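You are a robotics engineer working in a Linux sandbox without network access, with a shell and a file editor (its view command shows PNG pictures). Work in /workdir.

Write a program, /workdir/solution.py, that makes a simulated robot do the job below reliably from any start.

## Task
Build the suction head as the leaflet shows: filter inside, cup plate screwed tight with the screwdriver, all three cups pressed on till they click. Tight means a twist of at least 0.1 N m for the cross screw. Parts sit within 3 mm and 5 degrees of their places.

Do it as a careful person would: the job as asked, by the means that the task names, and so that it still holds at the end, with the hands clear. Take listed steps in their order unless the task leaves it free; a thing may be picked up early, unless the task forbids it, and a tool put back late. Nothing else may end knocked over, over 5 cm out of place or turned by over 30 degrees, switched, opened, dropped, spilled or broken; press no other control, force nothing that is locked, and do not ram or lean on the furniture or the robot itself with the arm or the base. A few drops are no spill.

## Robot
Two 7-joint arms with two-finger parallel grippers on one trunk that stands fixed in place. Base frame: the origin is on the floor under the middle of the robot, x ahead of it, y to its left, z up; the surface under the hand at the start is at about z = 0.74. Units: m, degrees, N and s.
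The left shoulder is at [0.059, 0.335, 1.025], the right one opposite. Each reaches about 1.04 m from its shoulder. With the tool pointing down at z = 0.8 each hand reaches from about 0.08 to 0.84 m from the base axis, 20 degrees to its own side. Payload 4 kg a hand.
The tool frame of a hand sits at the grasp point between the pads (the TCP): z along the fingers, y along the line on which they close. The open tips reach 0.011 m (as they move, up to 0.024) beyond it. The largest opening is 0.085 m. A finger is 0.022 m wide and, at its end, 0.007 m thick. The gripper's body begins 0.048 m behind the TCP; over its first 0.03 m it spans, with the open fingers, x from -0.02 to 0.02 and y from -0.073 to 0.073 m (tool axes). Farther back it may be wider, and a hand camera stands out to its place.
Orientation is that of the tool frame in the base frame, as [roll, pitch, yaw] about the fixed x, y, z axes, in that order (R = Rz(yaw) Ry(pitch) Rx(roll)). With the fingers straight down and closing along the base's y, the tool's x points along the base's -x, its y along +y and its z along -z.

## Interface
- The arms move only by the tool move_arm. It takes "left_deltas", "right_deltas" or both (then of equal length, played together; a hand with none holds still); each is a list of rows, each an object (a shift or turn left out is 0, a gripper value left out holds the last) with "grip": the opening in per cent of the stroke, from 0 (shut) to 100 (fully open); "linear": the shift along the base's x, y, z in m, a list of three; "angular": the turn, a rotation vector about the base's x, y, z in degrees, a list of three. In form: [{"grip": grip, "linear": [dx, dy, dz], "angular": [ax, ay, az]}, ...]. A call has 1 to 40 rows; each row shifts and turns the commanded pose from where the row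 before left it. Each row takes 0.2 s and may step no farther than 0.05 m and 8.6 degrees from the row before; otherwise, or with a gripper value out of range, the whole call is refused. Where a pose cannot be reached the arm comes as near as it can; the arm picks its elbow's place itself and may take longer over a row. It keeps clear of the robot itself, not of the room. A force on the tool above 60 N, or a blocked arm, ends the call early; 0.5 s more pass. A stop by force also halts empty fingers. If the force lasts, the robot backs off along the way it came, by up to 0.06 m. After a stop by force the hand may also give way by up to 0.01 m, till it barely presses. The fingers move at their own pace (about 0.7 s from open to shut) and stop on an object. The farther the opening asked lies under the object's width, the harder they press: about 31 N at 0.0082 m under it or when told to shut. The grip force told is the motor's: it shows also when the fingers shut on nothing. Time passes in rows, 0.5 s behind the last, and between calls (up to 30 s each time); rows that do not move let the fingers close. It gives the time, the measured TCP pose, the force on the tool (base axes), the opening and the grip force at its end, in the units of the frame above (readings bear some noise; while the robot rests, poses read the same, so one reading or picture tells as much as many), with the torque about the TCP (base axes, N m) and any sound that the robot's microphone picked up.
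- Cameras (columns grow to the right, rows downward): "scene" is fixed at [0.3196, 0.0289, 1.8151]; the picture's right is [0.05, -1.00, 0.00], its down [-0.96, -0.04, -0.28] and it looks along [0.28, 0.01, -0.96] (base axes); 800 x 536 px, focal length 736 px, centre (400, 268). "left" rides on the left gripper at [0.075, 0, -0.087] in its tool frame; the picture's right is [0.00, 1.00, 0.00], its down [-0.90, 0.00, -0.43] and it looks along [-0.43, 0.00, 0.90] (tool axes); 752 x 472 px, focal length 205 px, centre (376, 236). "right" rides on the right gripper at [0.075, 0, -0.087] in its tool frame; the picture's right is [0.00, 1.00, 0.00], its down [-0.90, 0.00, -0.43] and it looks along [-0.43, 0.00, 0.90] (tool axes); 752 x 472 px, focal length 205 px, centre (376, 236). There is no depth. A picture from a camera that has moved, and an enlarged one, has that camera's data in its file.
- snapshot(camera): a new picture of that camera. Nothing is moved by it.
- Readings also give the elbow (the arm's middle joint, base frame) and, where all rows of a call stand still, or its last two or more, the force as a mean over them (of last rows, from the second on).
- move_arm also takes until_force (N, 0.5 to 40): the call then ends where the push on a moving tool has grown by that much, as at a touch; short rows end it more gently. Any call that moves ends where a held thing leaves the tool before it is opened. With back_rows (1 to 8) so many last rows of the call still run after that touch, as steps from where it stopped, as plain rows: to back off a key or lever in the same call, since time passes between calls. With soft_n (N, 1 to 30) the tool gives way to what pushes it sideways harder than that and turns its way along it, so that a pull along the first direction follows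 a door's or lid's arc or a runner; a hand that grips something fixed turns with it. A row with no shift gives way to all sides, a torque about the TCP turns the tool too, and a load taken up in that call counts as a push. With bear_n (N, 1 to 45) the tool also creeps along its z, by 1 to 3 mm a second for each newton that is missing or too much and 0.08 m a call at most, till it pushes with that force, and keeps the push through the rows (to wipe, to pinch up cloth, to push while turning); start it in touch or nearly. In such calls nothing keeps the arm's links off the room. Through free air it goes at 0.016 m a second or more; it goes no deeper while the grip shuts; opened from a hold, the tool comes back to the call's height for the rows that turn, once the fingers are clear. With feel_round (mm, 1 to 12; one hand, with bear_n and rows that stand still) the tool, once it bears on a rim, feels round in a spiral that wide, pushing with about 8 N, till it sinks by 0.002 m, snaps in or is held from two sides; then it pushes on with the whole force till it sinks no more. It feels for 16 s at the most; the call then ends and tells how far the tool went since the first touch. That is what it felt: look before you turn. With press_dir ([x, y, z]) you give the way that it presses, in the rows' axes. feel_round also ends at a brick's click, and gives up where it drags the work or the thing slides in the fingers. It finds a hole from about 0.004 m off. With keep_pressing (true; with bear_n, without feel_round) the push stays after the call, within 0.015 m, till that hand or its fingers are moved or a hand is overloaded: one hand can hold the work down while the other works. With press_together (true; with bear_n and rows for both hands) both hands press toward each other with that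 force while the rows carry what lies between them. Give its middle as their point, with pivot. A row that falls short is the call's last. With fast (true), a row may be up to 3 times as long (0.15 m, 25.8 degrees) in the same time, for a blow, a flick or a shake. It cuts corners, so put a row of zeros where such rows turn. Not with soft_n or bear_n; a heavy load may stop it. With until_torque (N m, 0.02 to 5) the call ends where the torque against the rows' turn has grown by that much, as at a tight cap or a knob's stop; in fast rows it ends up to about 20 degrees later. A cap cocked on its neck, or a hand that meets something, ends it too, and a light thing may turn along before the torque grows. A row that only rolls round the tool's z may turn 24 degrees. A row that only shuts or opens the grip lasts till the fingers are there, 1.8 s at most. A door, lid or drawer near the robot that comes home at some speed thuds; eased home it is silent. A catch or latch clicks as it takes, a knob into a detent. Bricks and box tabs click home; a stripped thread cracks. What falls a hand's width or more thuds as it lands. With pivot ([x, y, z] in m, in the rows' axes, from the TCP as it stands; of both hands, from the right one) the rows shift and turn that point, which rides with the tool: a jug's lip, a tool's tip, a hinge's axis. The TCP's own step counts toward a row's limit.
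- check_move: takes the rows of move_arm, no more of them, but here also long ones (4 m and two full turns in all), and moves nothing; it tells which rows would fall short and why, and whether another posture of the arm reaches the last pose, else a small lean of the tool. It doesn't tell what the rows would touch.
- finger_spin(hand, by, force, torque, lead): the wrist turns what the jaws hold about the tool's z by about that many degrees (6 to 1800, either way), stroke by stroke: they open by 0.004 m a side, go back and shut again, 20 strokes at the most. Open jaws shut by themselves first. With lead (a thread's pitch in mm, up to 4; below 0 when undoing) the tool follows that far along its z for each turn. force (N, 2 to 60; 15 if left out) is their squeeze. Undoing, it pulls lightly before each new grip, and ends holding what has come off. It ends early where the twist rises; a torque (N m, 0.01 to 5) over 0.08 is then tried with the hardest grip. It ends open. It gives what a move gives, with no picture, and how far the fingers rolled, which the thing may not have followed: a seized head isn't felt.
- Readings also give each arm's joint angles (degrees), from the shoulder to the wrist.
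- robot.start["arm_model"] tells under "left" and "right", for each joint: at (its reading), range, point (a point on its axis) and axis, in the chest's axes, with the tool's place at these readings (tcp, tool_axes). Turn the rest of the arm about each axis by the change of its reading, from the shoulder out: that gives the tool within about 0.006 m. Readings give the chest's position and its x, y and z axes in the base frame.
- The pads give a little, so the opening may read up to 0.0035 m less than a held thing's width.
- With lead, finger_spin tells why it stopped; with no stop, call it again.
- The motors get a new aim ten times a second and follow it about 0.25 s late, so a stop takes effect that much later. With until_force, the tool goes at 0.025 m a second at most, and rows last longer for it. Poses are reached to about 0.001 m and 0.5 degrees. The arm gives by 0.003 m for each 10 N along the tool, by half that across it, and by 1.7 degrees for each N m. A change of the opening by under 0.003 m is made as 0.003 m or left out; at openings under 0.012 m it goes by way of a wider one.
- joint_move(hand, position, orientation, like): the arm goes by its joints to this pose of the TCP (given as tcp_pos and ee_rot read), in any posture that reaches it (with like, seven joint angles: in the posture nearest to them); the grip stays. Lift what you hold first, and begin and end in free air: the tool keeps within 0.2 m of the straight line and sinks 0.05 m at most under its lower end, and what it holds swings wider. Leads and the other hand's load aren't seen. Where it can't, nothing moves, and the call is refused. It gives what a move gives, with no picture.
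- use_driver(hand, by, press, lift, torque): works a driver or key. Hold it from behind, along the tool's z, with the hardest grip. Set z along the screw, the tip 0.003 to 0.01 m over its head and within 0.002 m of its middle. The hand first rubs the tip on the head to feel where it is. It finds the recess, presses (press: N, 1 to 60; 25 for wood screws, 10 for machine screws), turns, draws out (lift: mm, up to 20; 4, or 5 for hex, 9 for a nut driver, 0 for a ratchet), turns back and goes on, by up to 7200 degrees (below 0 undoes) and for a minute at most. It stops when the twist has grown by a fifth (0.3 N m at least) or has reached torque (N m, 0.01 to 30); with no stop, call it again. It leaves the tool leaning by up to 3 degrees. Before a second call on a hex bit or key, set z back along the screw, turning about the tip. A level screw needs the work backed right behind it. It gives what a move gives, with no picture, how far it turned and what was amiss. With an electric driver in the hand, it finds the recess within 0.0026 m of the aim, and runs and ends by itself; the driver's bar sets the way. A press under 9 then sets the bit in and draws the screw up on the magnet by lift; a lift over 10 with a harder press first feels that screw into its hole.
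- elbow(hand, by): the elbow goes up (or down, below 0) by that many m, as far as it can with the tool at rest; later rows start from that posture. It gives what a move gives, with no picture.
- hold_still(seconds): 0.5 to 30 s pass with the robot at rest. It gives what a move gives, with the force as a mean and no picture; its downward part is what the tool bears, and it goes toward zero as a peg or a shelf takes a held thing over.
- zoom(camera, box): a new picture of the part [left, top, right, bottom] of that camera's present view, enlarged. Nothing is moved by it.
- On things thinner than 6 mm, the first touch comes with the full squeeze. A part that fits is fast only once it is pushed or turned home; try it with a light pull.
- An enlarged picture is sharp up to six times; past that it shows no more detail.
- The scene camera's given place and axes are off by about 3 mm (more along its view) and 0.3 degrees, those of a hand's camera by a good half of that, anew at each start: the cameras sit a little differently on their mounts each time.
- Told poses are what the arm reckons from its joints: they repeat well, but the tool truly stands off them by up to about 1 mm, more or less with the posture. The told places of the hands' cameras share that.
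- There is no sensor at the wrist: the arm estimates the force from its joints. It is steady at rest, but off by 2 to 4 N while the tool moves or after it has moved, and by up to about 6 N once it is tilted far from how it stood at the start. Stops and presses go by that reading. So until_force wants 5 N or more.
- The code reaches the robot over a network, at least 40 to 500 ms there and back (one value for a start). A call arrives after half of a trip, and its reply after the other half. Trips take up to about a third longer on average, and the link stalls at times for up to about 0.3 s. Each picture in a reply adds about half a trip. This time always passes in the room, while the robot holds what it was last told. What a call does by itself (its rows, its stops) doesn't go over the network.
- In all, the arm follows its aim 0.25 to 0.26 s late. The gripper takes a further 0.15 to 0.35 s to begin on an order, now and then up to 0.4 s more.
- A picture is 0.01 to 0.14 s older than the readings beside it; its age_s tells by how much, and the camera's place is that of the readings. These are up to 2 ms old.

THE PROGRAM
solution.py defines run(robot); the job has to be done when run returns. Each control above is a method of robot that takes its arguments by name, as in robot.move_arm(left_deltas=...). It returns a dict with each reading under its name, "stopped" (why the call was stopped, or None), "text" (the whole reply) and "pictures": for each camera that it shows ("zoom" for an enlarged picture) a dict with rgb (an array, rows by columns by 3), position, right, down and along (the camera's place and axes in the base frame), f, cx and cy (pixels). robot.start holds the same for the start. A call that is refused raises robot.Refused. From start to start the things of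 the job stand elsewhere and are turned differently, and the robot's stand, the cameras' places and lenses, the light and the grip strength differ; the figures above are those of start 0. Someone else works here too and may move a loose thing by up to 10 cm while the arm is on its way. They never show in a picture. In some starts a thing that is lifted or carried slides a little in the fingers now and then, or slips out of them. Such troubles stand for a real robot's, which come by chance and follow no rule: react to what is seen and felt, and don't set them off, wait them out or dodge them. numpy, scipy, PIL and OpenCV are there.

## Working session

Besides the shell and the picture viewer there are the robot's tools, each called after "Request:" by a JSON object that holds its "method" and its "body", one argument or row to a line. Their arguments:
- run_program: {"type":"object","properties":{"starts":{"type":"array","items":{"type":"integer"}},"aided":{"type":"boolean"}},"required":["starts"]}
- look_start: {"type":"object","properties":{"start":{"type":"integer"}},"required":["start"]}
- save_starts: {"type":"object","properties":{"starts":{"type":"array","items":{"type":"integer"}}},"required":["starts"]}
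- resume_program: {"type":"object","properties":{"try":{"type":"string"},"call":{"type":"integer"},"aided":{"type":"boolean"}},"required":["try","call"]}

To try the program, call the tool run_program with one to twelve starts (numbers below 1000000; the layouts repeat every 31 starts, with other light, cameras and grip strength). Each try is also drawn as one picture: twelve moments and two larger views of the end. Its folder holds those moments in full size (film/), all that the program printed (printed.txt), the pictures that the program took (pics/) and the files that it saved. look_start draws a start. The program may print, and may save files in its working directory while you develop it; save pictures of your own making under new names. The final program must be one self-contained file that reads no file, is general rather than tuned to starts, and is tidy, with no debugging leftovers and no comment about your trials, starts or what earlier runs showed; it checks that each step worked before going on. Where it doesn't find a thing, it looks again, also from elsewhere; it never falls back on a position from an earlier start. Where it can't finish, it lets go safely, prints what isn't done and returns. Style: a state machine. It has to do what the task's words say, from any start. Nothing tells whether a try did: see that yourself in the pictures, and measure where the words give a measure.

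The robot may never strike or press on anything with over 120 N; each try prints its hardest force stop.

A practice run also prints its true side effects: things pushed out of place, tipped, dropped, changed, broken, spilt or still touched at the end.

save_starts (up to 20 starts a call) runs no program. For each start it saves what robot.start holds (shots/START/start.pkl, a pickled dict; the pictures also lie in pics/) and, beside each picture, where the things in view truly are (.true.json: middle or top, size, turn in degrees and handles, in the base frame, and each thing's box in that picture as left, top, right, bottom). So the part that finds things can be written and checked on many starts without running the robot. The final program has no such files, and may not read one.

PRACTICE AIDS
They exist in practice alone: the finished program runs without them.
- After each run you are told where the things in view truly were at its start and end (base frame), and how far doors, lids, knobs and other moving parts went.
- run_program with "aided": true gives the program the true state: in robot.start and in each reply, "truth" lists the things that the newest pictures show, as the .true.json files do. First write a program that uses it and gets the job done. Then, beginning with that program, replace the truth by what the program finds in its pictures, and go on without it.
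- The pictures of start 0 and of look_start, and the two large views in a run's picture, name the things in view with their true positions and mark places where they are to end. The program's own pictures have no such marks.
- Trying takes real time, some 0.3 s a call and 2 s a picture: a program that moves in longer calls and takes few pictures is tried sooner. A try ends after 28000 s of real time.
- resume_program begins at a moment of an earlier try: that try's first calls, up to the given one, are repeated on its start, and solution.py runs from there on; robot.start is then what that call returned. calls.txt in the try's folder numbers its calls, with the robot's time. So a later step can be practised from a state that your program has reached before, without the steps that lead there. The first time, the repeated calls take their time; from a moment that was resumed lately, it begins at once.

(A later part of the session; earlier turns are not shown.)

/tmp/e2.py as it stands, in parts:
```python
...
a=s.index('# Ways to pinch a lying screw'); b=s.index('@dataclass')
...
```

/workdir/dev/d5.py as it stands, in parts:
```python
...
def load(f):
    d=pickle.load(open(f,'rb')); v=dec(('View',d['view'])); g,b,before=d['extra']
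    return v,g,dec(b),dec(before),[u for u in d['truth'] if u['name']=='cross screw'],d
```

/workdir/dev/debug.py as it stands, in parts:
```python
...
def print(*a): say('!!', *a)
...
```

View /workdir/v/a.png

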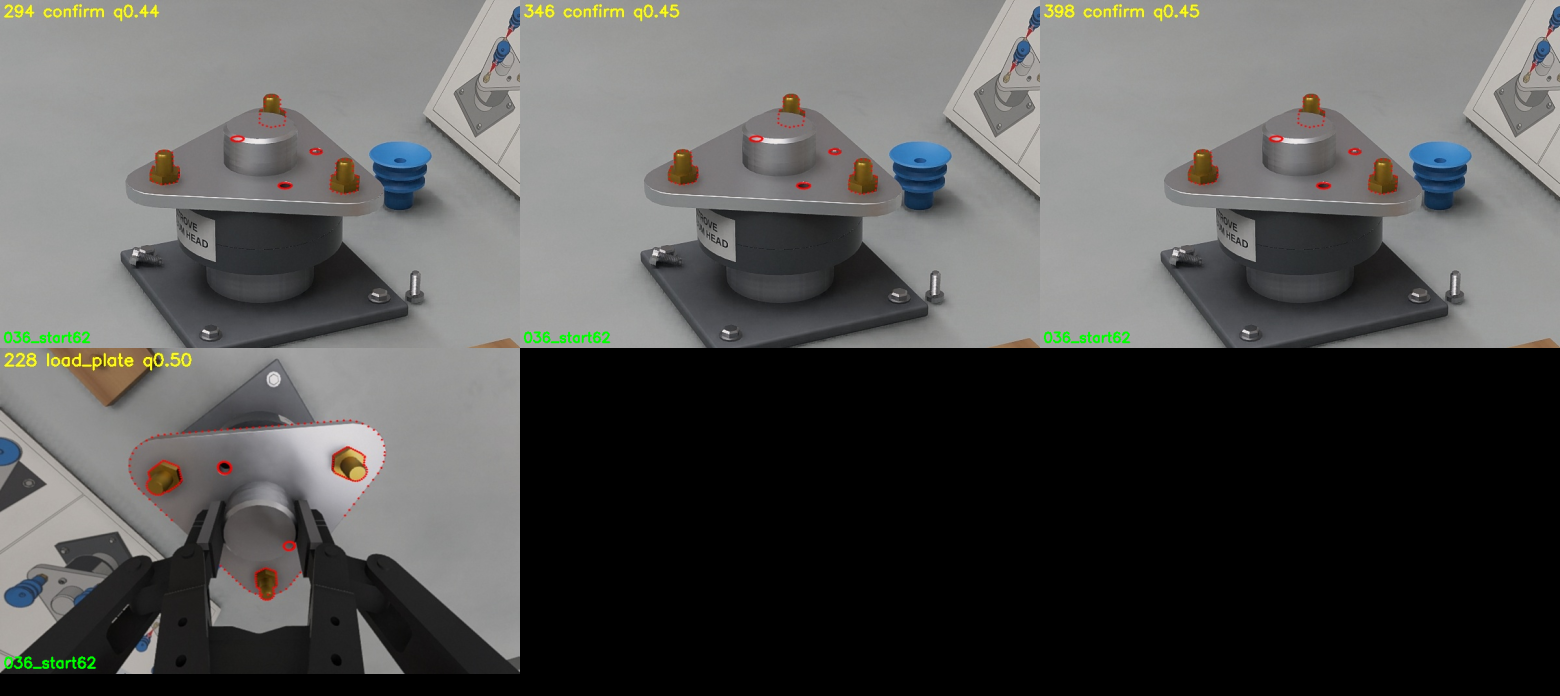

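```bash
cd /workdir; python3 - <<'E'
import glob,json,re
import numpy as np
seen={}
for f in glob.glob('runs/*/pics/000_scene.json')+glob.glob('shots/*/pics/*scene.json'):
    m=re.search(r'start(\d+)|shots/(\d+)',f); n=int(m[1] or m[2])
    d=json.load(open(f))
    if 'position' in d: seen[n]=d
for n in sorted(seen):
    d=seen[n]; a=np.array(d['along']); print(n,n%31,np.round(d['position'],2),'tilt %.0f'%np.degrees(np.arccos(-a[2])),'az %.0f'%np.degrees(np.arctan2(a[1],a[0])),d['f'],d['cx'],d['cy'])
E
```

```text
0 0 [0.32 0.03 1.82] tilt 16 az 3 736.3 400.0 268.0
1 1 [0.33 0.07 1.84] tilt 16 az 25 682.5 400.0 268.0
2 2 [0.34 0.12 1.71] tilt 20 az -28 655.0 400.0 268.0
3 3 [ 0.31 -0.05  1.78] tilt 24 az 21 736.3 400.0 268.0
4 4 [ 0.33 -0.    1.79] tilt 12 az -6 513.3 400.0 268.0
5 5 [0.37 0.2  1.83] tilt 12 az -3 736.3 400.0 268.0
6 6 [0.24 0.67 1.57] tilt 37 az -54 612.8 400.0 268.0
7 7 [ 0.39 -0.07  1.8 ] tilt 15 az 8 736.3 400.0 268.0
8 8 [ 0.18 -0.05  1.8 ] tilt 20 az 8 658.7 400.0 268.0
9 9 [0.33 0.08 1.74] tilt 12 az -12 572.6 400.0 268.0
10 10 [ 0.34 -0.05  1.75] tilt 18 az 14 716.9 400.0 268.0
11 11 [ 0.34 -0.06  1.8 ] tilt 13 az 7 657.3 400.0 268.0
12 12 [ 0.26 -0.09  1.76] tilt 19 az 19 670.7 400.0 268.0
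13 13 [0.37 0.08 1.75] tilt 14 az 17 605.5 400.0 268.0
14 14 [0.36 0.08 1.78] tilt 10 az 13 605.0 400.0 268.0
15 15 [ 0.4  -0.06  1.81] tilt 10 az 10 659.7 400.0 268.0
16 16 [ 0.16 -0.1   1.86] tilt 26 az 19 736.3 400.0 268.0
17 17 [ 0.29 -0.09  1.75] tilt 22 az 26 736.3 400.0 268.0
18 18 [0.24 0.09 1.8 ] tilt 18 az -15 736.3 400.0 268.0
19 19 [0.27 0.15 1.75] tilt 18 az -12 723.4 400.0 268.0
20 20 [ 0.3  -0.03  1.77] tilt 20 az 16 666.4 400.0 268.0
31 0 [ 0.35 -0.09  1.8 ] tilt 15 az 20 691.5 400.0 268.0
32 1 [ 0.37 -0.04  1.83] tilt 19 az 40 695.7 400.0 268.0
33 2 [ 0.34 -0.14  1.72] tilt 21 az 18 736.3 400.0 268.0
34 3 [0.39 0.02 1.82] tilt 16 az 5 736.3 400.0 268.0
35 4 [ 0.38 -0.06  1.8 ] tilt 15 az 27 681.4 400.0 268.0
36 5 [0.33 0.05 1.79] tilt 14 az 12 640.0 400.0 268.0
37 6 [0.34 0.2  1.8 ] tilt 17 az -22 736.3 400.0 268.0
38 7 [0.26 0.07 1.76] tilt 26 az -10 736.3 400.0 268.0
39 8 [0.18 0.02 1.81] tilt 19 az -0 658.5 400.0 268.0
42 11 [ 0.29 -0.02  1.79] tilt 16 az 6 668.8 400.0 268.0
47 16 [0.26 0.8  1.42] tilt 51 az -63 614.4 400.0 268.0
50 19 [0.34 0.07 1.77] tilt 15 az 3 736.3 400.0 268.0
62 0 [ 0.25 -0.73  1.23] tilt 65 az 67 736.3 400.0 268.0
63 1 [0.25 0.09 1.82] tilt 21 az 15 709.9 400.0 268.0
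64 2 [ 0.38 -0.6   1.51] tilt 43 az 70 618.9 400.0 268.0
65 3 [ 0.34 -0.1   1.78] tilt 19 az 13 713.6 400.0 268.0
67 5 [0.08 0.8  1.46] tilt 52 az -53 727.3 400.0 268.0
69 7 [0.26 0.58 1.58] tilt 41 az -56 548.9 400.0 268.0
70 8 [ 0.29 -0.03  1.84] tilt 12 az -2 624.2 400.0 268.0
78 16 [ 0.29 -0.06  1.8 ] tilt 21 az 19 736.3 400.0 268.0
```

Request:
{"method": "save_starts", "body": {
  "starts": [40,41,43,44,45,46,48,49,51,66,68,71,72,73,74,75,76,77,79,80]
}}

```text
shots/40: start.pkl, pics/000_scene.true.json, pics/000_right.true.json, pics/000_left.true.json
shots/41: start.pkl, pics/000_scene.true.json, pics/000_right.true.json, pics/000_left.true.json
shots/43: start.pkl, pics/000_scene.true.json, pics/000_right.true.json, pics/000_left.true.json
shots/44: start.pkl, pics/000_scene.true.json, pics/000_right.true.json, pics/000_left.true.json
shots/45: start.pkl, pics/000_scene.true.json, pics/000_right.true.json, pics/000_left.true.json
shots/46: start.pkl, pics/000_scene.true.json, pics/000_right.true.json, pics/000_left.true.json
shots/48: start.pkl, pics/000_scene.true.json, pics/000_right.true.json, pics/000_left.true.json
shots/49: start.pkl, pics/000_scene.true.json, pics/000_right.true.json, pics/000_left.true.json
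shots/51: start.pkl, pics/000_scene.true.json, pics/000_right.true.json, pics/000_left.true.json
shots/66: start.pkl, pics/000_scene.true.json, pics/000_right.true.json, pics/000_left.true.json
shots/68: start.pkl, pics/000_scene.true.json, pics/000_right.true.json, pics/000_left.true.json
shots/71: start.pkl, pics/000_scene.true.json, pics/000_right.true.json, pics/000_left.true.json
shots/72: start.pkl, pics/000_scene.true.json, pics/000_right.true.json, pics/000_left.true.json
shots/73: start.pkl, pics/000_scene.true.json, pics/000_right.true.json, pics/000_left.true.json
shots/74: start.pkl, pics/000_scene.true.json, pics/000_right.true.json, pics/000_left.true.json
shots/75: start.pkl, pics/000_scene.true.json, pics/000_right.true.json, pics/000_left.true.json
shots/76: start.pkl, pics/000_scene.true.json, pics/000_right.true.json, pics/000_left.true.json
shots/77: start.pkl, pics/000_scene.true.json, pics/000_right.true.json, pics/000_left.true.json
shots/79: start.pkl, pics/000_scene.true.json, pics/000_right.true.json, pics/000_left.true.json
shots/80: start.pkl, pics/000_scene.true.json, pics/000_right.true.json, pics/000_left.true.json
```

Request:
{"method": "save_starts", "body": {
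  "starts": [81,82,93,94,95,96,97,98,99,100,101,102,103,104,105,106,107,108,109,110]
}}

```text
shots/81: start.pkl, pics/000_scene.true.json, pics/000_right.true.json, pics/000_left.true.json
shots/82: start.pkl, pics/000_scene.true.json, pics/000_right.true.json, pics/000_left.true.json
shots/93: start.pkl, pics/000_scene.true.json, pics/000_right.true.json, pics/000_left.true.json
shots/94: start.pkl, pics/000_scene.true.json, pics/000_right.true.json, pics/000_left.true.json
shots/95: start.pkl, pics/000_scene.true.json, pics/000_right.true.json, pics/000_left.true.json
shots/96: start.pkl, pics/000_scene.true.json, pics/000_right.true.json, pics/000_left.true.json
shots/97: start.pkl, pics/000_scene.true.json, pics/000_right.true.json, pics/000_left.true.json
shots/98: start.pkl, pics/000_scene.true.json, pics/000_right.true.json, pics/000_left.true.json
shots/99: start.pkl, pics/000_scene.true.json, pics/000_right.true.json, pics/000_left.true.json
shots/100: start.pkl, pics/000_scene.true.json, pics/000_right.true.json, pics/000_left.true.json
shots/101: start.pkl, pics/000_scene.true.json, pics/000_right.true.json, pics/000_left.true.json
shots/102: start.pkl, pics/000_scene.true.json, pics/000_right.true.json, pics/000_left.true.json
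shots/103: start.pkl, pics/000_scene.true.json, pics/000_right.true.json, pics/000_left.true.json
shots/104: start.pkl, pics/000_scene.true.json, pics/000_right.true.json, pics/000_left.true.json
shots/105: start.pkl, pics/000_scene.true.json, pics/000_right.true.json, pics/000_left.true.json
shots/106: start.pkl, pics/000_scene.true.json, pics/000_right.true.json, pics/000_left.true.json
shots/107: start.pkl, pics/000_scene.true.json, pics/000_right.true.json, pics/000_left.true.json
shots/108: start.pkl, pics/000_scene.true.json, pics/000_right.true.json, pics/000_left.true.json
shots/109: start.pkl, pics/000_scene.true.json, pics/000_right.true.json, pics/000_left.true.json
shots/110: start.pkl, pics/000_scene.true.json, pics/000_right.true.json, pics/000_left.true.json
```

Request:
{"method": "save_starts", "body": {
  "starts": [111,112,113,124,125,126,127,128,129,130,131,132,133,134,135,136,137,138,139,140]
}}

```text
shots/111: start.pkl, pics/000_scene.true.json, pics/000_right.true.json, pics/000_left.true.json
shots/112: start.pkl, pics/000_scene.true.json, pics/000_right.true.json, pics/000_left.true.json
shots/113: start.pkl, pics/000_scene.true.json, pics/000_right.true.json, pics/000_left.true.json
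shots/124: start.pkl, pics/000_scene.true.json, pics/000_right.true.json, pics/000_left.true.json
shots/125: start.pkl, pics/000_scene.true.json, pics/000_right.true.json, pics/000_left.true.json
shots/126: start.pkl, pics/000_scene.true.json, pics/000_right.true.json, pics/000_left.true.json
shots/127: start.pkl, pics/000_scene.true.json, pics/000_right.true.json, pics/000_left.true.json
shots/128: start.pkl, pics/000_scene.true.json, pics/000_right.true.json, pics/000_left.true.json
shots/129: start.pkl, pics/000_scene.true.json, pics/000_right.true.json, pics/000_left.true.json
shots/130: start.pkl, pics/000_scene.true.json, pics/000_right.true.json, pics/000_left.true.json
shots/131: start.pkl, pics/000_scene.true.json, pics/000_right.true.json, pics/000_left.true.json
shots/132: start.pkl, pics/000_scene.true.json, pics/000_right.true.json, pics/000_left.true.json
shots/133: start.pkl, pics/000_scene.true.json, pics/000_right.true.json, pics/000_left.true.json
shots/134: start.pkl, pics/000_scene.true.json, pics/000_right.true.json, pics/000_left.true.json
shots/135: start.pkl, pics/000_scene.true.json, pics/000_right.true.json, pics/000_left.true.json
shots/136: start.pkl, pics/000_scene.true.json, pics/000_right.true.json, pics/000_left.true.json
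shots/137: start.pkl, pics/000_scene.true.json, pics/000_right.true.json, pics/000_left.true.json
shots/138: start.pkl, pics/000_scene.true.json, pics/000_right.true.json, pics/000_left.true.json
shots/139: start.pkl, pics/000_scene.true.json, pics/000_right.true.json, pics/000_left.true.json
shots/140: start.pkl, pics/000_scene.true.json, pics/000_right.true.json, pics/000_left.true.json
```

Request:
{"method": "save_starts", "body": {
  "starts": [141,142,143,144,155,156,157,158,159,160,161,162,163,164,165,166,167,168,169,170]
}}

```text
shots/141: start.pkl, pics/000_scene.true.json, pics/000_right.true.json, pics/000_left.true.json
shots/142: start.pkl, pics/000_scene.true.json, pics/000_right.true.json, pics/000_left.true.json
shots/143: start.pkl, pics/000_scene.true.json, pics/000_right.true.json, pics/000_left.true.json
shots/144: start.pkl, pics/000_scene.true.json, pics/000_right.true.json, pics/000_left.true.json
shots/155: start.pkl, pics/000_scene.true.json, pics/000_right.true.json, pics/000_left.true.json
shots/156: start.pkl, pics/000_scene.true.json, pics/000_right.true.json, pics/000_left.true.json
shots/157: start.pkl, pics/000_scene.true.json, pics/000_right.true.json, pics/000_left.true.json
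shots/158: start.pkl, pics/000_scene.true.json, pics/000_right.true.json, pics/000_left.true.json
shots/159: start.pkl, pics/000_scene.true.json, pics/000_right.true.json, pics/000_left.true.json
shots/160: start.pkl, pics/000_scene.true.json, pics/000_right.true.json, pics/000_left.true.json
shots/161: start.pkl, pics/000_scene.true.json, pics/000_right.true.json, pics/000_left.true.json
shots/162: start.pkl, pics/000_scene.true.json, pics/000_right.true.json, pics/000_left.true.json
shots/163: start.pkl, pics/000_scene.true.json, pics/000_right.true.json, pics/000_left.true.json
shots/164: start.pkl, pics/000_scene.true.json, pics/000_right.true.json, pics/000_left.true.json
shots/165: start.pkl, pics/000_scene.true.json, pics/000_right.true.json, pics/000_left.true.json
shots/166: start.pkl, pics/000_scene.true.json, pics/000_right.true.json, pics/000_left.true.json
shots/167: start.pkl, pics/000_scene.true.json, pics/000_right.true.json, pics/000_left.true.json
shots/168: start.pkl, pics/000_scene.true.json, pics/000_right.true.json, pics/000_left.true.json
shots/169: start.pkl, pics/000_scene.true.json, pics/000_right.true.json, pics/000_left.true.json
shots/170: start.pkl, pics/000_scene.true.json, pics/000_right.true.json, pics/000_left.true.json
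```

Request:
{"method": "save_starts", "body": {
  "starts": [171,172,173,174,175,186,187,188,189,190,191,192,193,194,195,196,197,198,199,200]
}}

```text
shots/171: start.pkl, pics/000_scene.true.json, pics/000_right.true.json, pics/000_left.true.json
shots/172: start.pkl, pics/000_scene.true.json, pics/000_right.true.json, pics/000_left.true.json
shots/173: start.pkl, pics/000_scene.true.json, pics/000_right.true.json, pics/000_left.true.json
shots/174: start.pkl, pics/000_scene.true.json, pics/000_right.true.json, pics/000_left.true.json
shots/175: start.pkl, pics/000_scene.true.json, pics/000_right.true.json, pics/000_left.true.json
shots/186: start.pkl, pics/000_scene.true.json, pics/000_right.true.json, pics/000_left.true.json
shots/187: start.pkl, pics/000_scene.true.json, pics/000_right.true.json, pics/000_left.true.json
shots/188: start.pkl, pics/000_scene.true.json, pics/000_right.true.json, pics/000_left.true.json
shots/189: start.pkl, pics/000_scene.true.json, pics/000_right.true.json, pics/000_left.true.json
shots/190: start.pkl, pics/000_scene.true.json, pics/000_right.true.json, pics/000_left.true.json
shots/191: start.pkl, pics/000_scene.true.json, pics/000_right.true.json, pics/000_left.true.json
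shots/192: start.pkl, pics/000_scene.true.json, pics/000_right.true.json, pics/000_left.true.json
shots/193: start.pkl, pics/000_scene.true.json, pics/000_right.true.json, pics/000_left.true.json
shots/194: start.pkl, pics/000_scene.true.json, pics/000_right.true.json, pics/000_left.true.json
shots/195: start.pkl, pics/000_scene.true.json, pics/000_right.true.json, pics/000_left.true.json
shots/196: start.pkl, pics/000_scene.true.json, pics/000_right.true.json, pics/000_left.true.json
shots/197: start.pkl, pics/000_scene.true.json, pics/000_right.true.json, pics/000_left.true.json
shots/198: start.pkl, pics/000_scene.true.json, pics/000_right.true.json, pics/000_left.true.json
shots/199: start.pkl, pics/000_scene.true.json, pics/000_right.true.json, pics/000_left.true.json
shots/200: start.pkl, pics/000_scene.true.json, pics/000_right.true.json, pics/000_left.true.json
```

```bash
cd /workdir; ls shots | wc -l; cat > dev/cams.py <<'E'
import glob,json,re
import numpy as np
seen={}
for f in glob.glob('/workdir/runs/*/pics/000_scene.json')+glob.glob('/workdir/shots/*/pics/*scene.json'):
    m=re.search(r'start(\d+)|shots/(\d+)',f); n=int(m[1] or m[2])
    d=json.load(open(f))
    if 'position' in d: seen[n]=d
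side=[]
for n in sorted(seen):
    d=seen[n]; a=np.array(d['along']); tilt=np.degrees(np.arccos(-a[2]))
    if tilt>28 or abs(d['position'][1])>0.3:
        side.append(n); print(n,n%31,np.round(d['position'],2),'tilt %.0f'%tilt,'az %.0f'%np.degrees(np.arctan2(a[1],a[0])),d['f'])
print(len(side),'of',len(seen),side)
E
python3 dev/cams.py; cat dev/sheet.py; cat mont.py
```

```text
121
6 6 [0.24 0.67 1.57] tilt 37 az -54 612.8
47 16 [0.26 0.8  1.42] tilt 51 az -63 614.4
51 20 [ 0.43 -0.51  1.54] tilt 43 az 76 736.0
62 0 [ 0.25 -0.73  1.23] tilt 65 az 67 736.3
64 2 [ 0.38 -0.6   1.51] tilt 43 az 70 618.9
67 5 [0.08 0.8  1.46] tilt 52 az -53 727.3
69 7 [0.26 0.58 1.58] tilt 41 az -56 548.9
98 5 [0.08 0.81 1.39] tilt 55 az -48 736.3
110 17 [0.11 0.7  1.43] tilt 53 az -49 715.1
130 6 [-0.07  0.96  1.61] tilt 51 az -55 736.3
131 7 [ 0.16 -0.68  1.14] tilt 72 az 52 736.3
135 11 [0.39 0.38 1.76] tilt 24 az -47 546.9
167 12 [-0.12  1.36  1.76] tilt 58 az -62 736.3
168 13 [0.4  0.89 1.39] tilt 52 az -76 600.1
190 4 [0.43 0.32 1.75] tilt 24 az -56 646.7
15 of 141 [6, 47, 51, 62, 64, 67, 69, 98, 110, 130, 131, 135, 167, 168, 190]
import sys,glob,cv2
sys.path.insert(0,'/workdir')
from mont import mont
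# sheet.py cols width glob...
files=[f for g in sys.argv[3:] for f in sorted(glob.glob('/workdir/runs/'+g))]
ims=[]
for f in files:
    im=cv2.imread(f); cv2.putText(im,f.split('/')[3],(5,im.shape[0]-10),0,0.7,(0,255,0),2); ims.append(im)
mont(ims,'/workdir/v/a.png',int(sys.argv[1]),int(sys.argv[2])); print(len(ims))
import sys,cv2,numpy as np,os
def mont(files,out,cols=2,w=800):
    ims=[]
    for f in files:
        im=cv2.imread(f) if isinstance(f,str) else f
        s=w/im.shape[1]
        if s!=1: im=cv2.resize(im,None,fx=s,fy=s,interpolation=cv2.INTER_AREA if s<1 else cv2.INTER_CUBIC)
        if isinstance(f,str): cv2.putText(im,os.path.basename(f)[:-4],(5,20),0,0.6,(0,0,255),2)
        ims.append(im)
    h=max(i.shape[0] for i in ims)
    ims=[np.pad(i,((0,h-i.shape[0]),(0,max(0,w-i.shape[1])),(0,0)))[:,:w] for i in ims]
    while len(ims)%cols: ims.append(np.zeros_like(ims[0]))
    cv2.imwrite(out,np.vstack([np.hstack(ims[j:j+cols]) for j in range(0,len(ims),cols)]))
if __name__=='__main__':
    mont(sys.argv[4:],sys.argv[1],int(sys.argv[2]),int(sys.argv[3]))
```

```bash
cd /workdir; ls; wc -l src/*; cat build.sh; cat src/10_geometry* src/15_models*
```

```text
__pycache__
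build.sh
dev
ex
mont.py
pics
resume.sh
runs
shots
solution.py
src
src_029
src_030
src_034
src_035
src_v0
src_v1
start0
v
  152 src/10_geometry.py
  139 src/15_models.py
  215 src/20_vision.py
  272 src/30_arm.py
  306 src/40_bench.py
  205 src/50_planner.py
  453 src/60_hands.py
  209 src/70_job.py
 1951 total
#!/bin/bash
# build.sh [final|extra.py]
cd /workdir
cat src/*.py > solution.py
if [ "$1" != final ]; then cat dev/debug.py >> solution.py; [ -n "$1" ] && cat "$1" >> solution.py; fi
python3 -m py_compile solution.py && wc -l solution.py
"""Builds the suction head: filter, cup plate, two screws and three cups.

The job is a state machine (class Job). Each state finds what it needs in new
pictures, acts, checks the outcome and names the next state. Poses are 4 x 4
matrices in the base frame; lengths are in m, angles in degrees.
"""
import functools
import itertools
from collections import Counter
from contextlib import suppress
from dataclasses import dataclass, field, replace

import cv2
import numpy as np
from scipy.spatial.transform import Rotation

X, Y, Z = np.eye(3)
TABLE = 0.74


class Setback(Exception):
    """A step did not work; its state may be tried again."""


# --------------------------------------------------------------------- geometry

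def unit(v):
    v = np.asarray(v, float)
    return v / np.linalg.norm(v, axis=-1, keepdims=True)


def turn(axis, degrees):
    return rotation(unit(axis) * degrees)


def rotation(vector):
    return cv2.Rodrigues(np.radians(vector))[0]


def rotation_vector(R):
    return Rotation.from_matrix(R).as_rotvec(degrees=True)


def heading(degrees):
    return turn(Z, degrees) @ X


def bearing(v):
    return float(np.degrees(np.arctan2(v[1], v[0])))


def wrap(degrees):
    return (degrees + 180.0) % 360.0 - 180.0


def angle(a, b):
    return float(np.degrees(np.arccos(np.clip(unit(a) @ unit(b), -1, 1))))


def swing(a, b):
    """The least rotation that takes direction a to direction b."""
    axis = np.cross(a, b)
    return turn(axis, angle(a, b)) if np.linalg.norm(axis) > 1e-9 else np.eye(3)


def axes(z, x):
    """The rotation with this z axis and its x axis nearest to x."""
    z = unit(z)
    y = unit(np.cross(z, x))
    return np.column_stack([np.cross(y, z), y, z])


def pose(position=(0, 0, 0), R=np.eye(3)):
    T = np.eye(4)
    T[:3, :3], T[:3, 3] = R, position
    return T


def origin(T):
    return T[:3, 3]


def inverse(T):
    return pose(-T[:3, :3].T @ origin(T), T[:3, :3].T)


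def apply(T, points):
    return np.asarray(points, float) @ T[:3, :3].T + origin(T)


def shifted(T, by):
    return pose(by) @ T


def raised(T, by):
    return shifted(T, by * Z)


def backed(T, by):
    """The tool pose T drawn back along its fingers."""
    return T @ pose(-by * Z)


def apart(a, b):
    """The level distance between two points."""
    return float(np.hypot(*(np.asarray(a)[:2] - np.asarray(b)[:2])))


def difference(A, B):
    """The distance and the angle between two poses."""
    cosine = (np.sum(A[:3, :3] * B[:3, :3]) - 1) / 2
    return float(np.linalg.norm(origin(A) - origin(B))), float(np.degrees(np.arccos(np.clip(cosine, -1, 1))))


def near(A, B, distance, degrees):
    return all(np.less(difference(A, B), (distance, degrees)))


def tool_axes(yaw, lean=(0, 0, 0)):
    """Fingers down, turned by yaw about the vertical, then leaned by a rotation vector."""
    return rotation(lean) @ turn(Z, yaw) @ np.diag([-1.0, 1, -1])


def yaw_and_lean(R):
    lean = swing(-Z, R[:, 2])
    return bearing(-lean.T @ R[:, 0]), rotation_vector(lean)


def ring(radius, z, centre=(0, 0), n=32, phase=0.0):
    a = np.radians(phase + np.arange(n) * 360 / n)
    return np.column_stack([centre[0] + radius * np.cos(a), centre[1] + radius * np.sin(a), np.full(n, z)])


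def lathe(*profile, centre=(0, 0)):
    """A turned body as convex solids, from (z, radius) pairs."""
    rings = [ring(r, z, centre) for z, r in profile]
    return [np.vstack(pair) for pair in zip(rings, rings[1:])]


def box(xs, ys, zs):
    return np.array(list(itertools.product(xs, ys, zs)), float)


def moved(T, solids):
    return [apply(T, s) for s in solids]


def probing(pitch, rings):
    """Level offsets from the middle outward, on a grid of triangles."""
    grid = [pitch * (i * X + j * heading(60)) for i, j in itertools.product(range(-rings, rings + 1), repeat=2)]
    return sorted((p for p in grid if np.linalg.norm(p) < pitch * (rings + 0.01)), key=np.linalg.norm)


# ------------------------------------------------------------- the parts' shapes
# A turned part has its origin at the end that goes into the assembly; its z runs to the other end.

HOUSING_TOP = 0.075
SCREW_HOLES = np.array([[0, 0.035, 0], [0, -0.035, 0]])
NIPPLES = np.array([0.058 * heading(a) for a in (60, -60, 180)])
PLATE_TOP, NIPPLE_TOP, BOSS_TOP = 0.008, 0.023, 0.030
RACK_TOP, RECESS = 0.012, 0.003
FILTER_DEPTH, SCREW_TRAVEL, CUP_SEAT, LOOSE_CUP = 0.024, 0.006, 0.013, 0.021

FILTER = lathe((0, 0.016), (0.038, 0.016))
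CUP = lathe((0, 0.0094), (0.012, 0.0094), (0.0162, 0.0162), (0.0178, 0.0162), (0.0213, 0.0128),
            (0.0253, 0.0173), (0.0269, 0.0173), (0.0294, 0.0144), (0.035, 0.0197), (0.036, 0.0197))
SHANK = lathe((0, 0.0022), (0.001, 0.003), (0.014, 0.003))
HEAD = lathe((0.014, 0.0055), (0.017, 0.0055), (0.0183, 0.004))
BIT = lathe((0, 0.001), (0.005, 0.0028), (0.013, 0.0028))
WINGS = [np.vstack([box((-r, r), (-w, w), [z]) for z, r, w in ((0, 6e-4, 3e-4), (0.0045, 0.0028, 3e-4), (0.013, 0.0028, 0.0012))])
         @ turn(Z, a) for a in (0, 90)]
BLADE = lathe((0.013, 0.003), (0.103, 0.003))
HANDLE = lathe((0.103, 0.0107), (0.107, 0.0128), (0.122, 0.0122), (0.138, 0.0151), (0.154, 0.0164),
               (0.188, 0.0164), (0.197, 0.0153), (0.202, 0.007))
GREEN_ENDS = lathe((0.105, 0.012), (0.121, 0.012)) + lathe((0.185, 0.016), (0.199, 0.014))
TRIANGLE = [np.vstack([ring(0.0208, z, c) for c in NIPPLES for z in (0, PLATE_TOP)])]
BOSS = lathe((PLATE_TOP, 0.021), (BOSS_TOP, 0.021))
BRASS = [s for c in NIPPLES for s in [np.vstack([ring(0.0084, z, c, 6) for z in (PLATE_TOP, 0.0135)])]
         + lathe((0.0135, 0.0047), (NIPPLE_TOP, 0.0047), centre=c)]
PLATE_HOLES = [ring(0.0037, PLATE_TOP, c) for c in SCREW_HOLES]
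PIN_HOLE = [ring(0.0034, PLATE_TOP, (0.035, 0))]

# The fixtures, from the middle of the housing's top.
SEAL = [ring(0.0235, 0.0005)]
TAPPED_HOLES = [ring(0.0032, 0, c) for c in SCREW_HOLES]
PIN = lathe((0, 0.003), (0.008, 0.003), centre=(0.035, 0))
BASE_PLATE = [box((-0.0655, 0.0655), (-0.0655, 0.0655), (-HOUSING_TOP, 0.008 - HOUSING_TOP))]
HOUSING = lathe((-HOUSING_TOP, 0.048), (0, 0.048)) + [box((0.04, 0.072), (-0.008, 0.008), (-0.05, -0.028))] \
    + [s for x, y in itertools.product((-0.053, 0.053), repeat=2)
       for s in lathe((-HOUSING_TOP, 0.007), (0.015 - HOUSING_TOP, 0.007), centre=(x, y))]
RACK = [box((0.024, 0.094), (-0.327, -0.127), (-HOUSING_TOP, RACK_TOP - HOUSING_TOP)),
        box((-0.022, 0.024), (-0.287, -0.167), (-HOUSING_TOP, RACK_TOP - HOUSING_TOP))]
PEGS = [s for y in (-0.155, -0.227, -0.3) for s in lathe((-0.07, 0.005), (-0.05, 0.005), centre=(0.064, y))]
RACK_HOLES = [ring(0.003, RACK_TOP - HOUSING_TOP, (0, y)) for y in (-0.197, -0.257)]
TABLE_HALF = np.array([0.42, 0.62])

# The leaflet is a tent; it is known by the blue cups in its drawings (across, up the page).
LEAFLET = [box((-d, d), (-0.21, 0.21), (0, 0.265 * (1.08 - d / 0.0965))) for d in np.linspace(0.0965, 0.008, 12)]
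LEAFLET_PRINT = np.array([(-0.0965 + 0.342 * up, across, 0.94 * up) for across, up in [
    (-0.161, 0.105), (-0.126, 0.034), (-0.09, 0.105), (-0.011, 0.115), (0.037, 0.091),
    (0.042, 0.132), (0.111, 0.143), (0.124, 0.099), (0.158, 0.082), (0.161, 0.111)]])


@dataclass(eq=False)
class Kind:
    """A kind of loose thing: its looks, how it is gripped, and how it lies on its side."""
    name: str
    count: int
    looks: list
    length: float
    width: float
    grip_at: float
    grip_depth: float
    slope: float = 0.0
    lying_height: float = 0.0
    more_solids: list = field(default_factory=list)

    @property
    def solids(self):
        return [s for _, solids in self.looks for s in solids] + self.more_solids

    @property
    def radius(self):
        return float(np.linalg.norm(np.vstack(self.solids) - self.length / 2 * Z, axis=1).max())

    def lying(self, foot, direction):
        tilted = axes(turn(Z, direction) @ turn(Y, -self.slope) @ X, Z)
        return pose(foot + self.lying_height * Z, tilted) @ pose(-self.length / 2 * Z)

    def standing(self, foot, yaw=0.0):
        return pose(foot, turn(Z, yaw))

    def upended(self, foot, yaw=0.0):
        return pose(foot + self.length * Z, turn(Z, yaw) @ turn(X, 180))


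AIR_FILTER = Kind("filter", 1, [("orange", FILTER)], length=0.038,
                  width=0.032, grip_at=0.033, grip_depth=0.006, lying_height=0.016)
CUP_PLATE = Kind("plate", 1, [("brass", BRASS), ("dark", PLATE_HOLES + PIN_HOLE)], length=BOSS_TOP,
                 width=0.042, grip_at=0.021, grip_depth=0.009, more_solids=TRIANGLE + BOSS)
SCREW = Kind("screw", 2, [("rough", SHANK + HEAD)], length=0.018,
             width=0.011, grip_at=0.0157, grip_depth=0.002, slope=12, lying_height=0.0043)
SUCTION_CUP = Kind("cup", 3, [("blue", CUP)], length=0.036,
                   width=0.039, grip_at=0.031, grip_depth=0.014, slope=16, lying_height=0.0168)
DRIVER = Kind("screwdriver", 1, [("dark", HANDLE), ("dark", BIT)], length=0.202,
              width=0.006, grip_at=0.085, grip_depth=0.007, slope=3.3, lying_height=0.0148, more_solids=BLADE)
KINDS = (AIR_FILTER, CUP_PLATE, SCREW, SUCTION_CUP, DRIVER)

# What shows of a screw on the wooden rack, of a thing in the fingers, and of a part in its seat.
SCREW_ON_WOOD = [("blue", SHANK + HEAD)]
HELD_LOOKS = {CUP_PLATE: CUP_PLATE.looks + [("grey", TRIANGLE)],
              SCREW: [("grey", SHANK + HEAD), ("grey", [ring(0.0044, 0.0183)])],
              DRIVER: [("grey", HANDLE), ("grey", BLADE), ("dark", BIT)]}
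SEATED_LOOKS = {AIR_FILTER: [("orange", lathe((FILTER_DEPTH, 0.016), (0.038, 0.016)))],
                SCREW: [("grey", [ring(0.0044, 0.018)]), ("grey", [ring(0.0028, 0.018)]),
                        ("grey", lathe((0.014, 0.0053), (0.017, 0.0053), (0.018, 0.0044)))],
                CUP_PLATE: CUP_PLATE.looks, SUCTION_CUP: SUCTION_CUP.looks}


@dataclass(eq=False)
class Thing:
    kind: Kind
    pose: np.ndarray
    quality: float = 1.0

    def along(self, length):
        return apply(self.pose, length * Z)

    @property
    def middle(self):
        return self.along(self.kind.length / 2)

    @property
    def axis(self):
        return self.pose[:3, 2]

    @property
    def upright(self):
        return self.axis[2] > 0.8

    @property
    def lies(self):
        return abs(self.axis[2]) < 0.8

    @property
    def solids(self):
        return moved(self.pose, self.kind.solids)

    @property
    def floor(self):
        return np.vstack(self.solids)[:, 2].min()
```

```bash
cd /workdir; cat src/20_vision*
```

```text
# ----------------------------------------------------------------------- vision

SHADES = {"grey": (1 / 3, 1 / 3, 1 / 3), "dark": (-1 / 3, -1 / 3, -1 / 3), "blue": (-1.5, 0, 1.5),
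          "orange": (2, -1.5, -0.5), "red": (3, -3, 0), "green": (-2.5, 5, -2.5), "brass": (1, 1, -2)}


def smooth(image, sigma):
    return cv2.GaussianBlur(image.astype(np.float32), (0, 0), sigma)


def disc(radius):
    return cv2.getStructuringElement(cv2.MORPH_ELLIPSE, (2 * int(round(radius)) + 1,) * 2)


def grown(mask, pixels):
    return cv2.dilate(mask.astype(np.uint8), disc(pixels)) > 0


class View:
    """A picture with its camera. Its colours are scaled so that the table is near 1."""

    def __init__(self, picture, white, error=0.0, hidden=()):
        self.rgb = picture["rgb"].astype(np.float32) / np.float32(white)
        self.position = np.asarray(picture["position"], float) + error
        self.axes = np.array([picture[k] for k in ("right", "down", "along")], float)
        self.f, self.centre = picture["f"], np.array([picture["cx"], picture["cy"]]) - 0.5
        self.size = np.array(self.rgb.shape[1::-1])
        self.hidden = [solid for solid in hidden if self.cover([solid]).any()]
        self.shades = {}

    def shade(self, name):
        """The picture with its colours mixed so that one kind of surface stands out."""
        if name not in self.shades:
            self.shades[name] = self.roughness() if name == "rough" else self.rgb @ np.float32(SHADES[name])
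        return self.shades[name]

    def tint(self, name):
        """Like shade, but the same in light and shadow."""
        return smooth(self.shade(name), 0.8) / (smooth(self.rgb.max(axis=2), 0.8) + 0.06)

    def roughness(self):
        """Fine detail on colourless surfaces: a screw has it, the table and shadows have not."""
        grey = self.shade("grey")
        detail = smooth(np.abs(smooth(grey, 0.8) - smooth(grey, 2.2)), 1.4) / (smooth(grey, 15) + 0.05)
        detail = np.maximum(detail - 1.2 * np.median(detail), 0)
        coloured = (np.abs(self.tint("blue")) > 0.5) | (self.tint("green") > 0.6)
        return detail / (detail + 0.008) * (smooth(coloured, 3.5) < 0.06)

    def project(self, points):
        d = (np.asarray(points) - self.position) @ self.axes.T
        return self.centre + self.f * d[..., :2] / np.maximum(d[..., 2:], 0.005)

    def at_height(self, pixel, z):
        ray = np.append((np.asarray(pixel) - self.centre) / self.f, 1) @ self.axes
        return self.position + ray * (z - self.position[2]) / ray[2]

    def scale(self, point):
        """Pixels per metre at a point."""
        return self.f / max(0.005, (point - self.position) @ self.axes[2])

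    def shows(self, points, margin=3):
        uv = self.project(points)
        return np.all((uv > margin) & (uv < self.size - 1 - margin), axis=-1)

    def share(self, points):
        """The share of these points that are in the picture and not behind the robot."""
        us, vs = np.clip(self.project(points), 0, self.size - 1).round().astype(int).T
        return float(np.mean(self.shows(points) & ~self.cover(self.hidden)[vs, us]))

    def cover(self, solids):
        """The pixels that these solids cover."""
        mask = np.zeros(self.size[::-1], np.uint8)
        for solid in solids:
            corners = np.clip(self.project(solid), -2e4, 2e4).round().astype(np.int32)
            cv2.fillConvexPoly(mask, cv2.convexHull(corners), 1)
        return mask > 0

    def spots(self, mask, z, least, most):
        """The middles of the mask's blobs whose inner radius lies within bounds, at height z."""
        depth = cv2.distanceTransform(mask.astype(np.uint8), cv2.DIST_L2, 5)
        peaks = np.argwhere((depth > 0) & (depth == cv2.dilate(depth, np.ones((5, 5)))))
        found, taken = [], []
        for v, u in sorted(peaks, key=lambda p: -depth[p[0], p[1]])[:1500]:
            point = self.at_height((u, v), z)
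            radius = depth[v, u] / self.scale(point)
            if radius >= least and all(apart(point, p) > 1.6 * r for p, r in taken):
                taken.append((point, radius))
                if radius <= most:
                    found.append(point)
        return found

    def hull(self, solid):
        """A convex solid's corners on its outline, their pixels, and its edges' outward normals."""
        uv = self.project(solid)
        order = cv2.convexHull(uv.astype(np.float32), returnPoints=False)[:, 0]
        edges = np.roll(uv[order], -1, axis=0) - uv[order]
        keep = np.linalg.norm(edges, axis=1) > 1e-6
        return solid[order][keep], uv[order][keep], unit(edges[keep]) @ [[0, -1], [1, 0]]

    def outline(self, solids, hidden=(), count=160):
        """Points on the visible outline of a union of convex solids, and its normals in the picture."""
        hulls = [self.hull(s) for s in [*solids, *hidden, *self.hidden]]
        points, normals = [], []
        spans = [np.linalg.norm(np.roll(uv, -1, axis=0) - uv, axis=1) for _, uv, _ in hulls[:len(solids)]]
        spacing = sum(s.sum() for s in spans) / (3 * count)
        for i, span in enumerate(spans):
            corners, _, outward = hulls[i]
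            ends = np.cumsum(span)
            way = np.arange(spacing / 2, ends[-1], spacing)
            k = np.searchsorted(ends, way)
            back = ((ends[k] - way) / span[k])[:, None]
            p = back * corners[k] + (1 - back) * np.roll(corners, -1, axis=0)[k]
            uv, free = self.project(p) + 0.1 * outward[k], self.shows(p)
            for j, (_, pixels, sides) in enumerate(hulls):
                if j != i and len(pixels) > 2:
                    free &= (uv @ sides.T - np.sum(pixels * sides, axis=1)).max(axis=1) > 0
            points.append(p[free])
            normals.append(outward[k][free])
        points, normals = np.vstack(points), np.vstack(normals)
        every = max(1, len(points) // count)
        return points[::every], normals[::every]


class Camera:
    """One of the robot's cameras. Its place and error are told in the frame of what carries it."""

    def __init__(self, robot, name, carrier=np.eye(4)):
        self.robot, self.name = robot, name
        picture = robot.snapshot(camera=name)["pictures"][name]
        directions = np.transpose([picture[k] for k in ("right", "down", "along")])
        self.place = inverse(carrier) @ pose(picture["position"], directions)
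        self.f, self.centre = picture["f"], np.array([picture["cx"], picture["cy"]])
        self.size = np.array(picture["rgb"].shape[1::-1])
        self.white, self.error = np.ones(3), np.zeros(3)

    def look(self, point=None, radius=None, carrier=np.eye(4), hidden=()):
        """A new picture: the whole view, or enlarged so that it shows this radius round the point."""
        error = carrier[:3, :3] @ self.error
        if point is None:
            picture = self.robot.snapshot(camera=self.name)["pictures"][self.name]
        else:
            seen = apply(inverse(carrier @ self.place), point - error)
            scale = self.f / max(seen[2], 0.02)
            half = self.size * np.clip(radius * scale / self.size[1], 1 / 12, 1 / 2.02)
            middle = np.clip(self.centre + scale * seen[:2], half, self.size - half)
            corners = np.r_[middle - half, middle + half].tolist()
            picture = self.robot.zoom(camera=self.name, box=corners)["pictures"]["zoom"]
        return View(picture, self.white, error, hidden)

    def balance(self, view):
        """Takes the commonest colour of a picture, the table's, as white."""
        self.white = self.white * np.median(view.rgb.reshape(-1, 3), axis=0)


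class Edges:
    """Tells how well an outline, moved in many ways, lies on the edges of one picture."""

    def __init__(self, view, name, points, normals, doubt):
        self.view, self.points, self.normals, self.signed = view, points, normals, name != "grey"
        scale = view.scale(points.mean(axis=0))
        blur = max(1.1, 0.4 * doubt * scale, 0.0007 * scale if name == "rough" else 0)
        uv = view.project(points)
        border = 3 * (doubt * scale + blur) + 4
        self.corner = np.maximum(uv.min(axis=0) - border, 0).astype(int)
        right, bottom = (uv.max(axis=0) + border).astype(int)
        part = smooth(view.shade(name)[self.corner[1]:bottom, self.corner[0]:right], blur)
        self.slopes = np.dstack(np.gradient(part)[::-1]).astype(np.float32) * np.float32(2.5 * np.hypot(blur, 1.3))

    def strength(self, points):
        uv = (self.view.project(points) - self.corner).astype(np.float32)
        slope = cv2.remap(self.slopes, uv[..., 0], uv[..., 1], cv2.INTER_CUBIC)
        across = -np.sum(slope * self.normals, axis=-1)
        along = slope[..., 0] * self.normals[:, 1] - slope[..., 1] * self.normals[:, 0]
        edge = np.maximum((across if self.signed else np.abs(across)) - 0.7 * np.abs(along), 0)
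        return edge / (edge + 0.25)


def fit(views, looks, T, shift, twist=(0, 0, 0), frame=np.eye(3), hidden=(), rounds=4, tries=160):
    """Moves a model from pose T till its outlines lie on the edges of the pictures.

    looks is a list of (shade name, solids). shift and twist tell how far the pose may be off
    along and about the axes of frame. Returns the pose and its quality, from 0 to 1.
    """
    random = np.random.default_rng(0)
    leeway = np.r_[shift, np.radians(twist)]
    size = max(np.linalg.norm(s, axis=1).max() for _, solids in looks for s in solids)
    mean, spread, quality = np.zeros(6), np.diag((leeway > 0) * 1.0), 0.0

    def placed(x):
        change = np.atleast_2d(x) * leeway
        return Rotation.from_rotvec(change[:, 3:] @ frame.T).as_matrix() @ T[:3, :3], origin(T) + change[:, :3] @ frame.T

    doubt = max(max(shift), 0.5 * size * leeway[3:].max())
    for _ in range(rounds):
        now = pose(*[a[0] for a in placed(mean)][::-1])
        edges = []
        for view, (name, solids) in itertools.product(views, looks):
            points, normals = view.outline(moved(now, solids), hidden)
            if len(points) >= 12:
                edges.append((Edges(view, name, points, normals, doubt), apply(inverse(now), points)))
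        if not edges:
            return T, 0.0
        for _ in range(4):
            x = np.clip(mean + random.standard_normal((tries, 6)) @ spread, -3, 3)
            x[0] = mean
            R, p = placed(x)
            marks = np.mean([e.strength(local @ R.transpose(0, 2, 1) + p[:, None]).mean(axis=1) for e, local in edges], 0)
            best = x[np.argsort(-marks * (1 - 0.006 * np.sum(x ** 2, axis=1)))[:tries // 8]]
            values, vectors = np.linalg.eigh(np.cov(best.T) + np.outer(best.mean(0) - mean, best.mean(0) - mean) / 2)
            mean, spread, quality = best.mean(axis=0), (vectors * np.sqrt(np.maximum(values, 0))).T, marks.max()
        doubt /= 3
        spread = 1.3 * spread + np.diag(leeway > 0) * 0.3 * doubt / max(max(shift), 1e-4)
    return pose(*[a[0] for a in placed(mean)][::-1]), float(quality)
```

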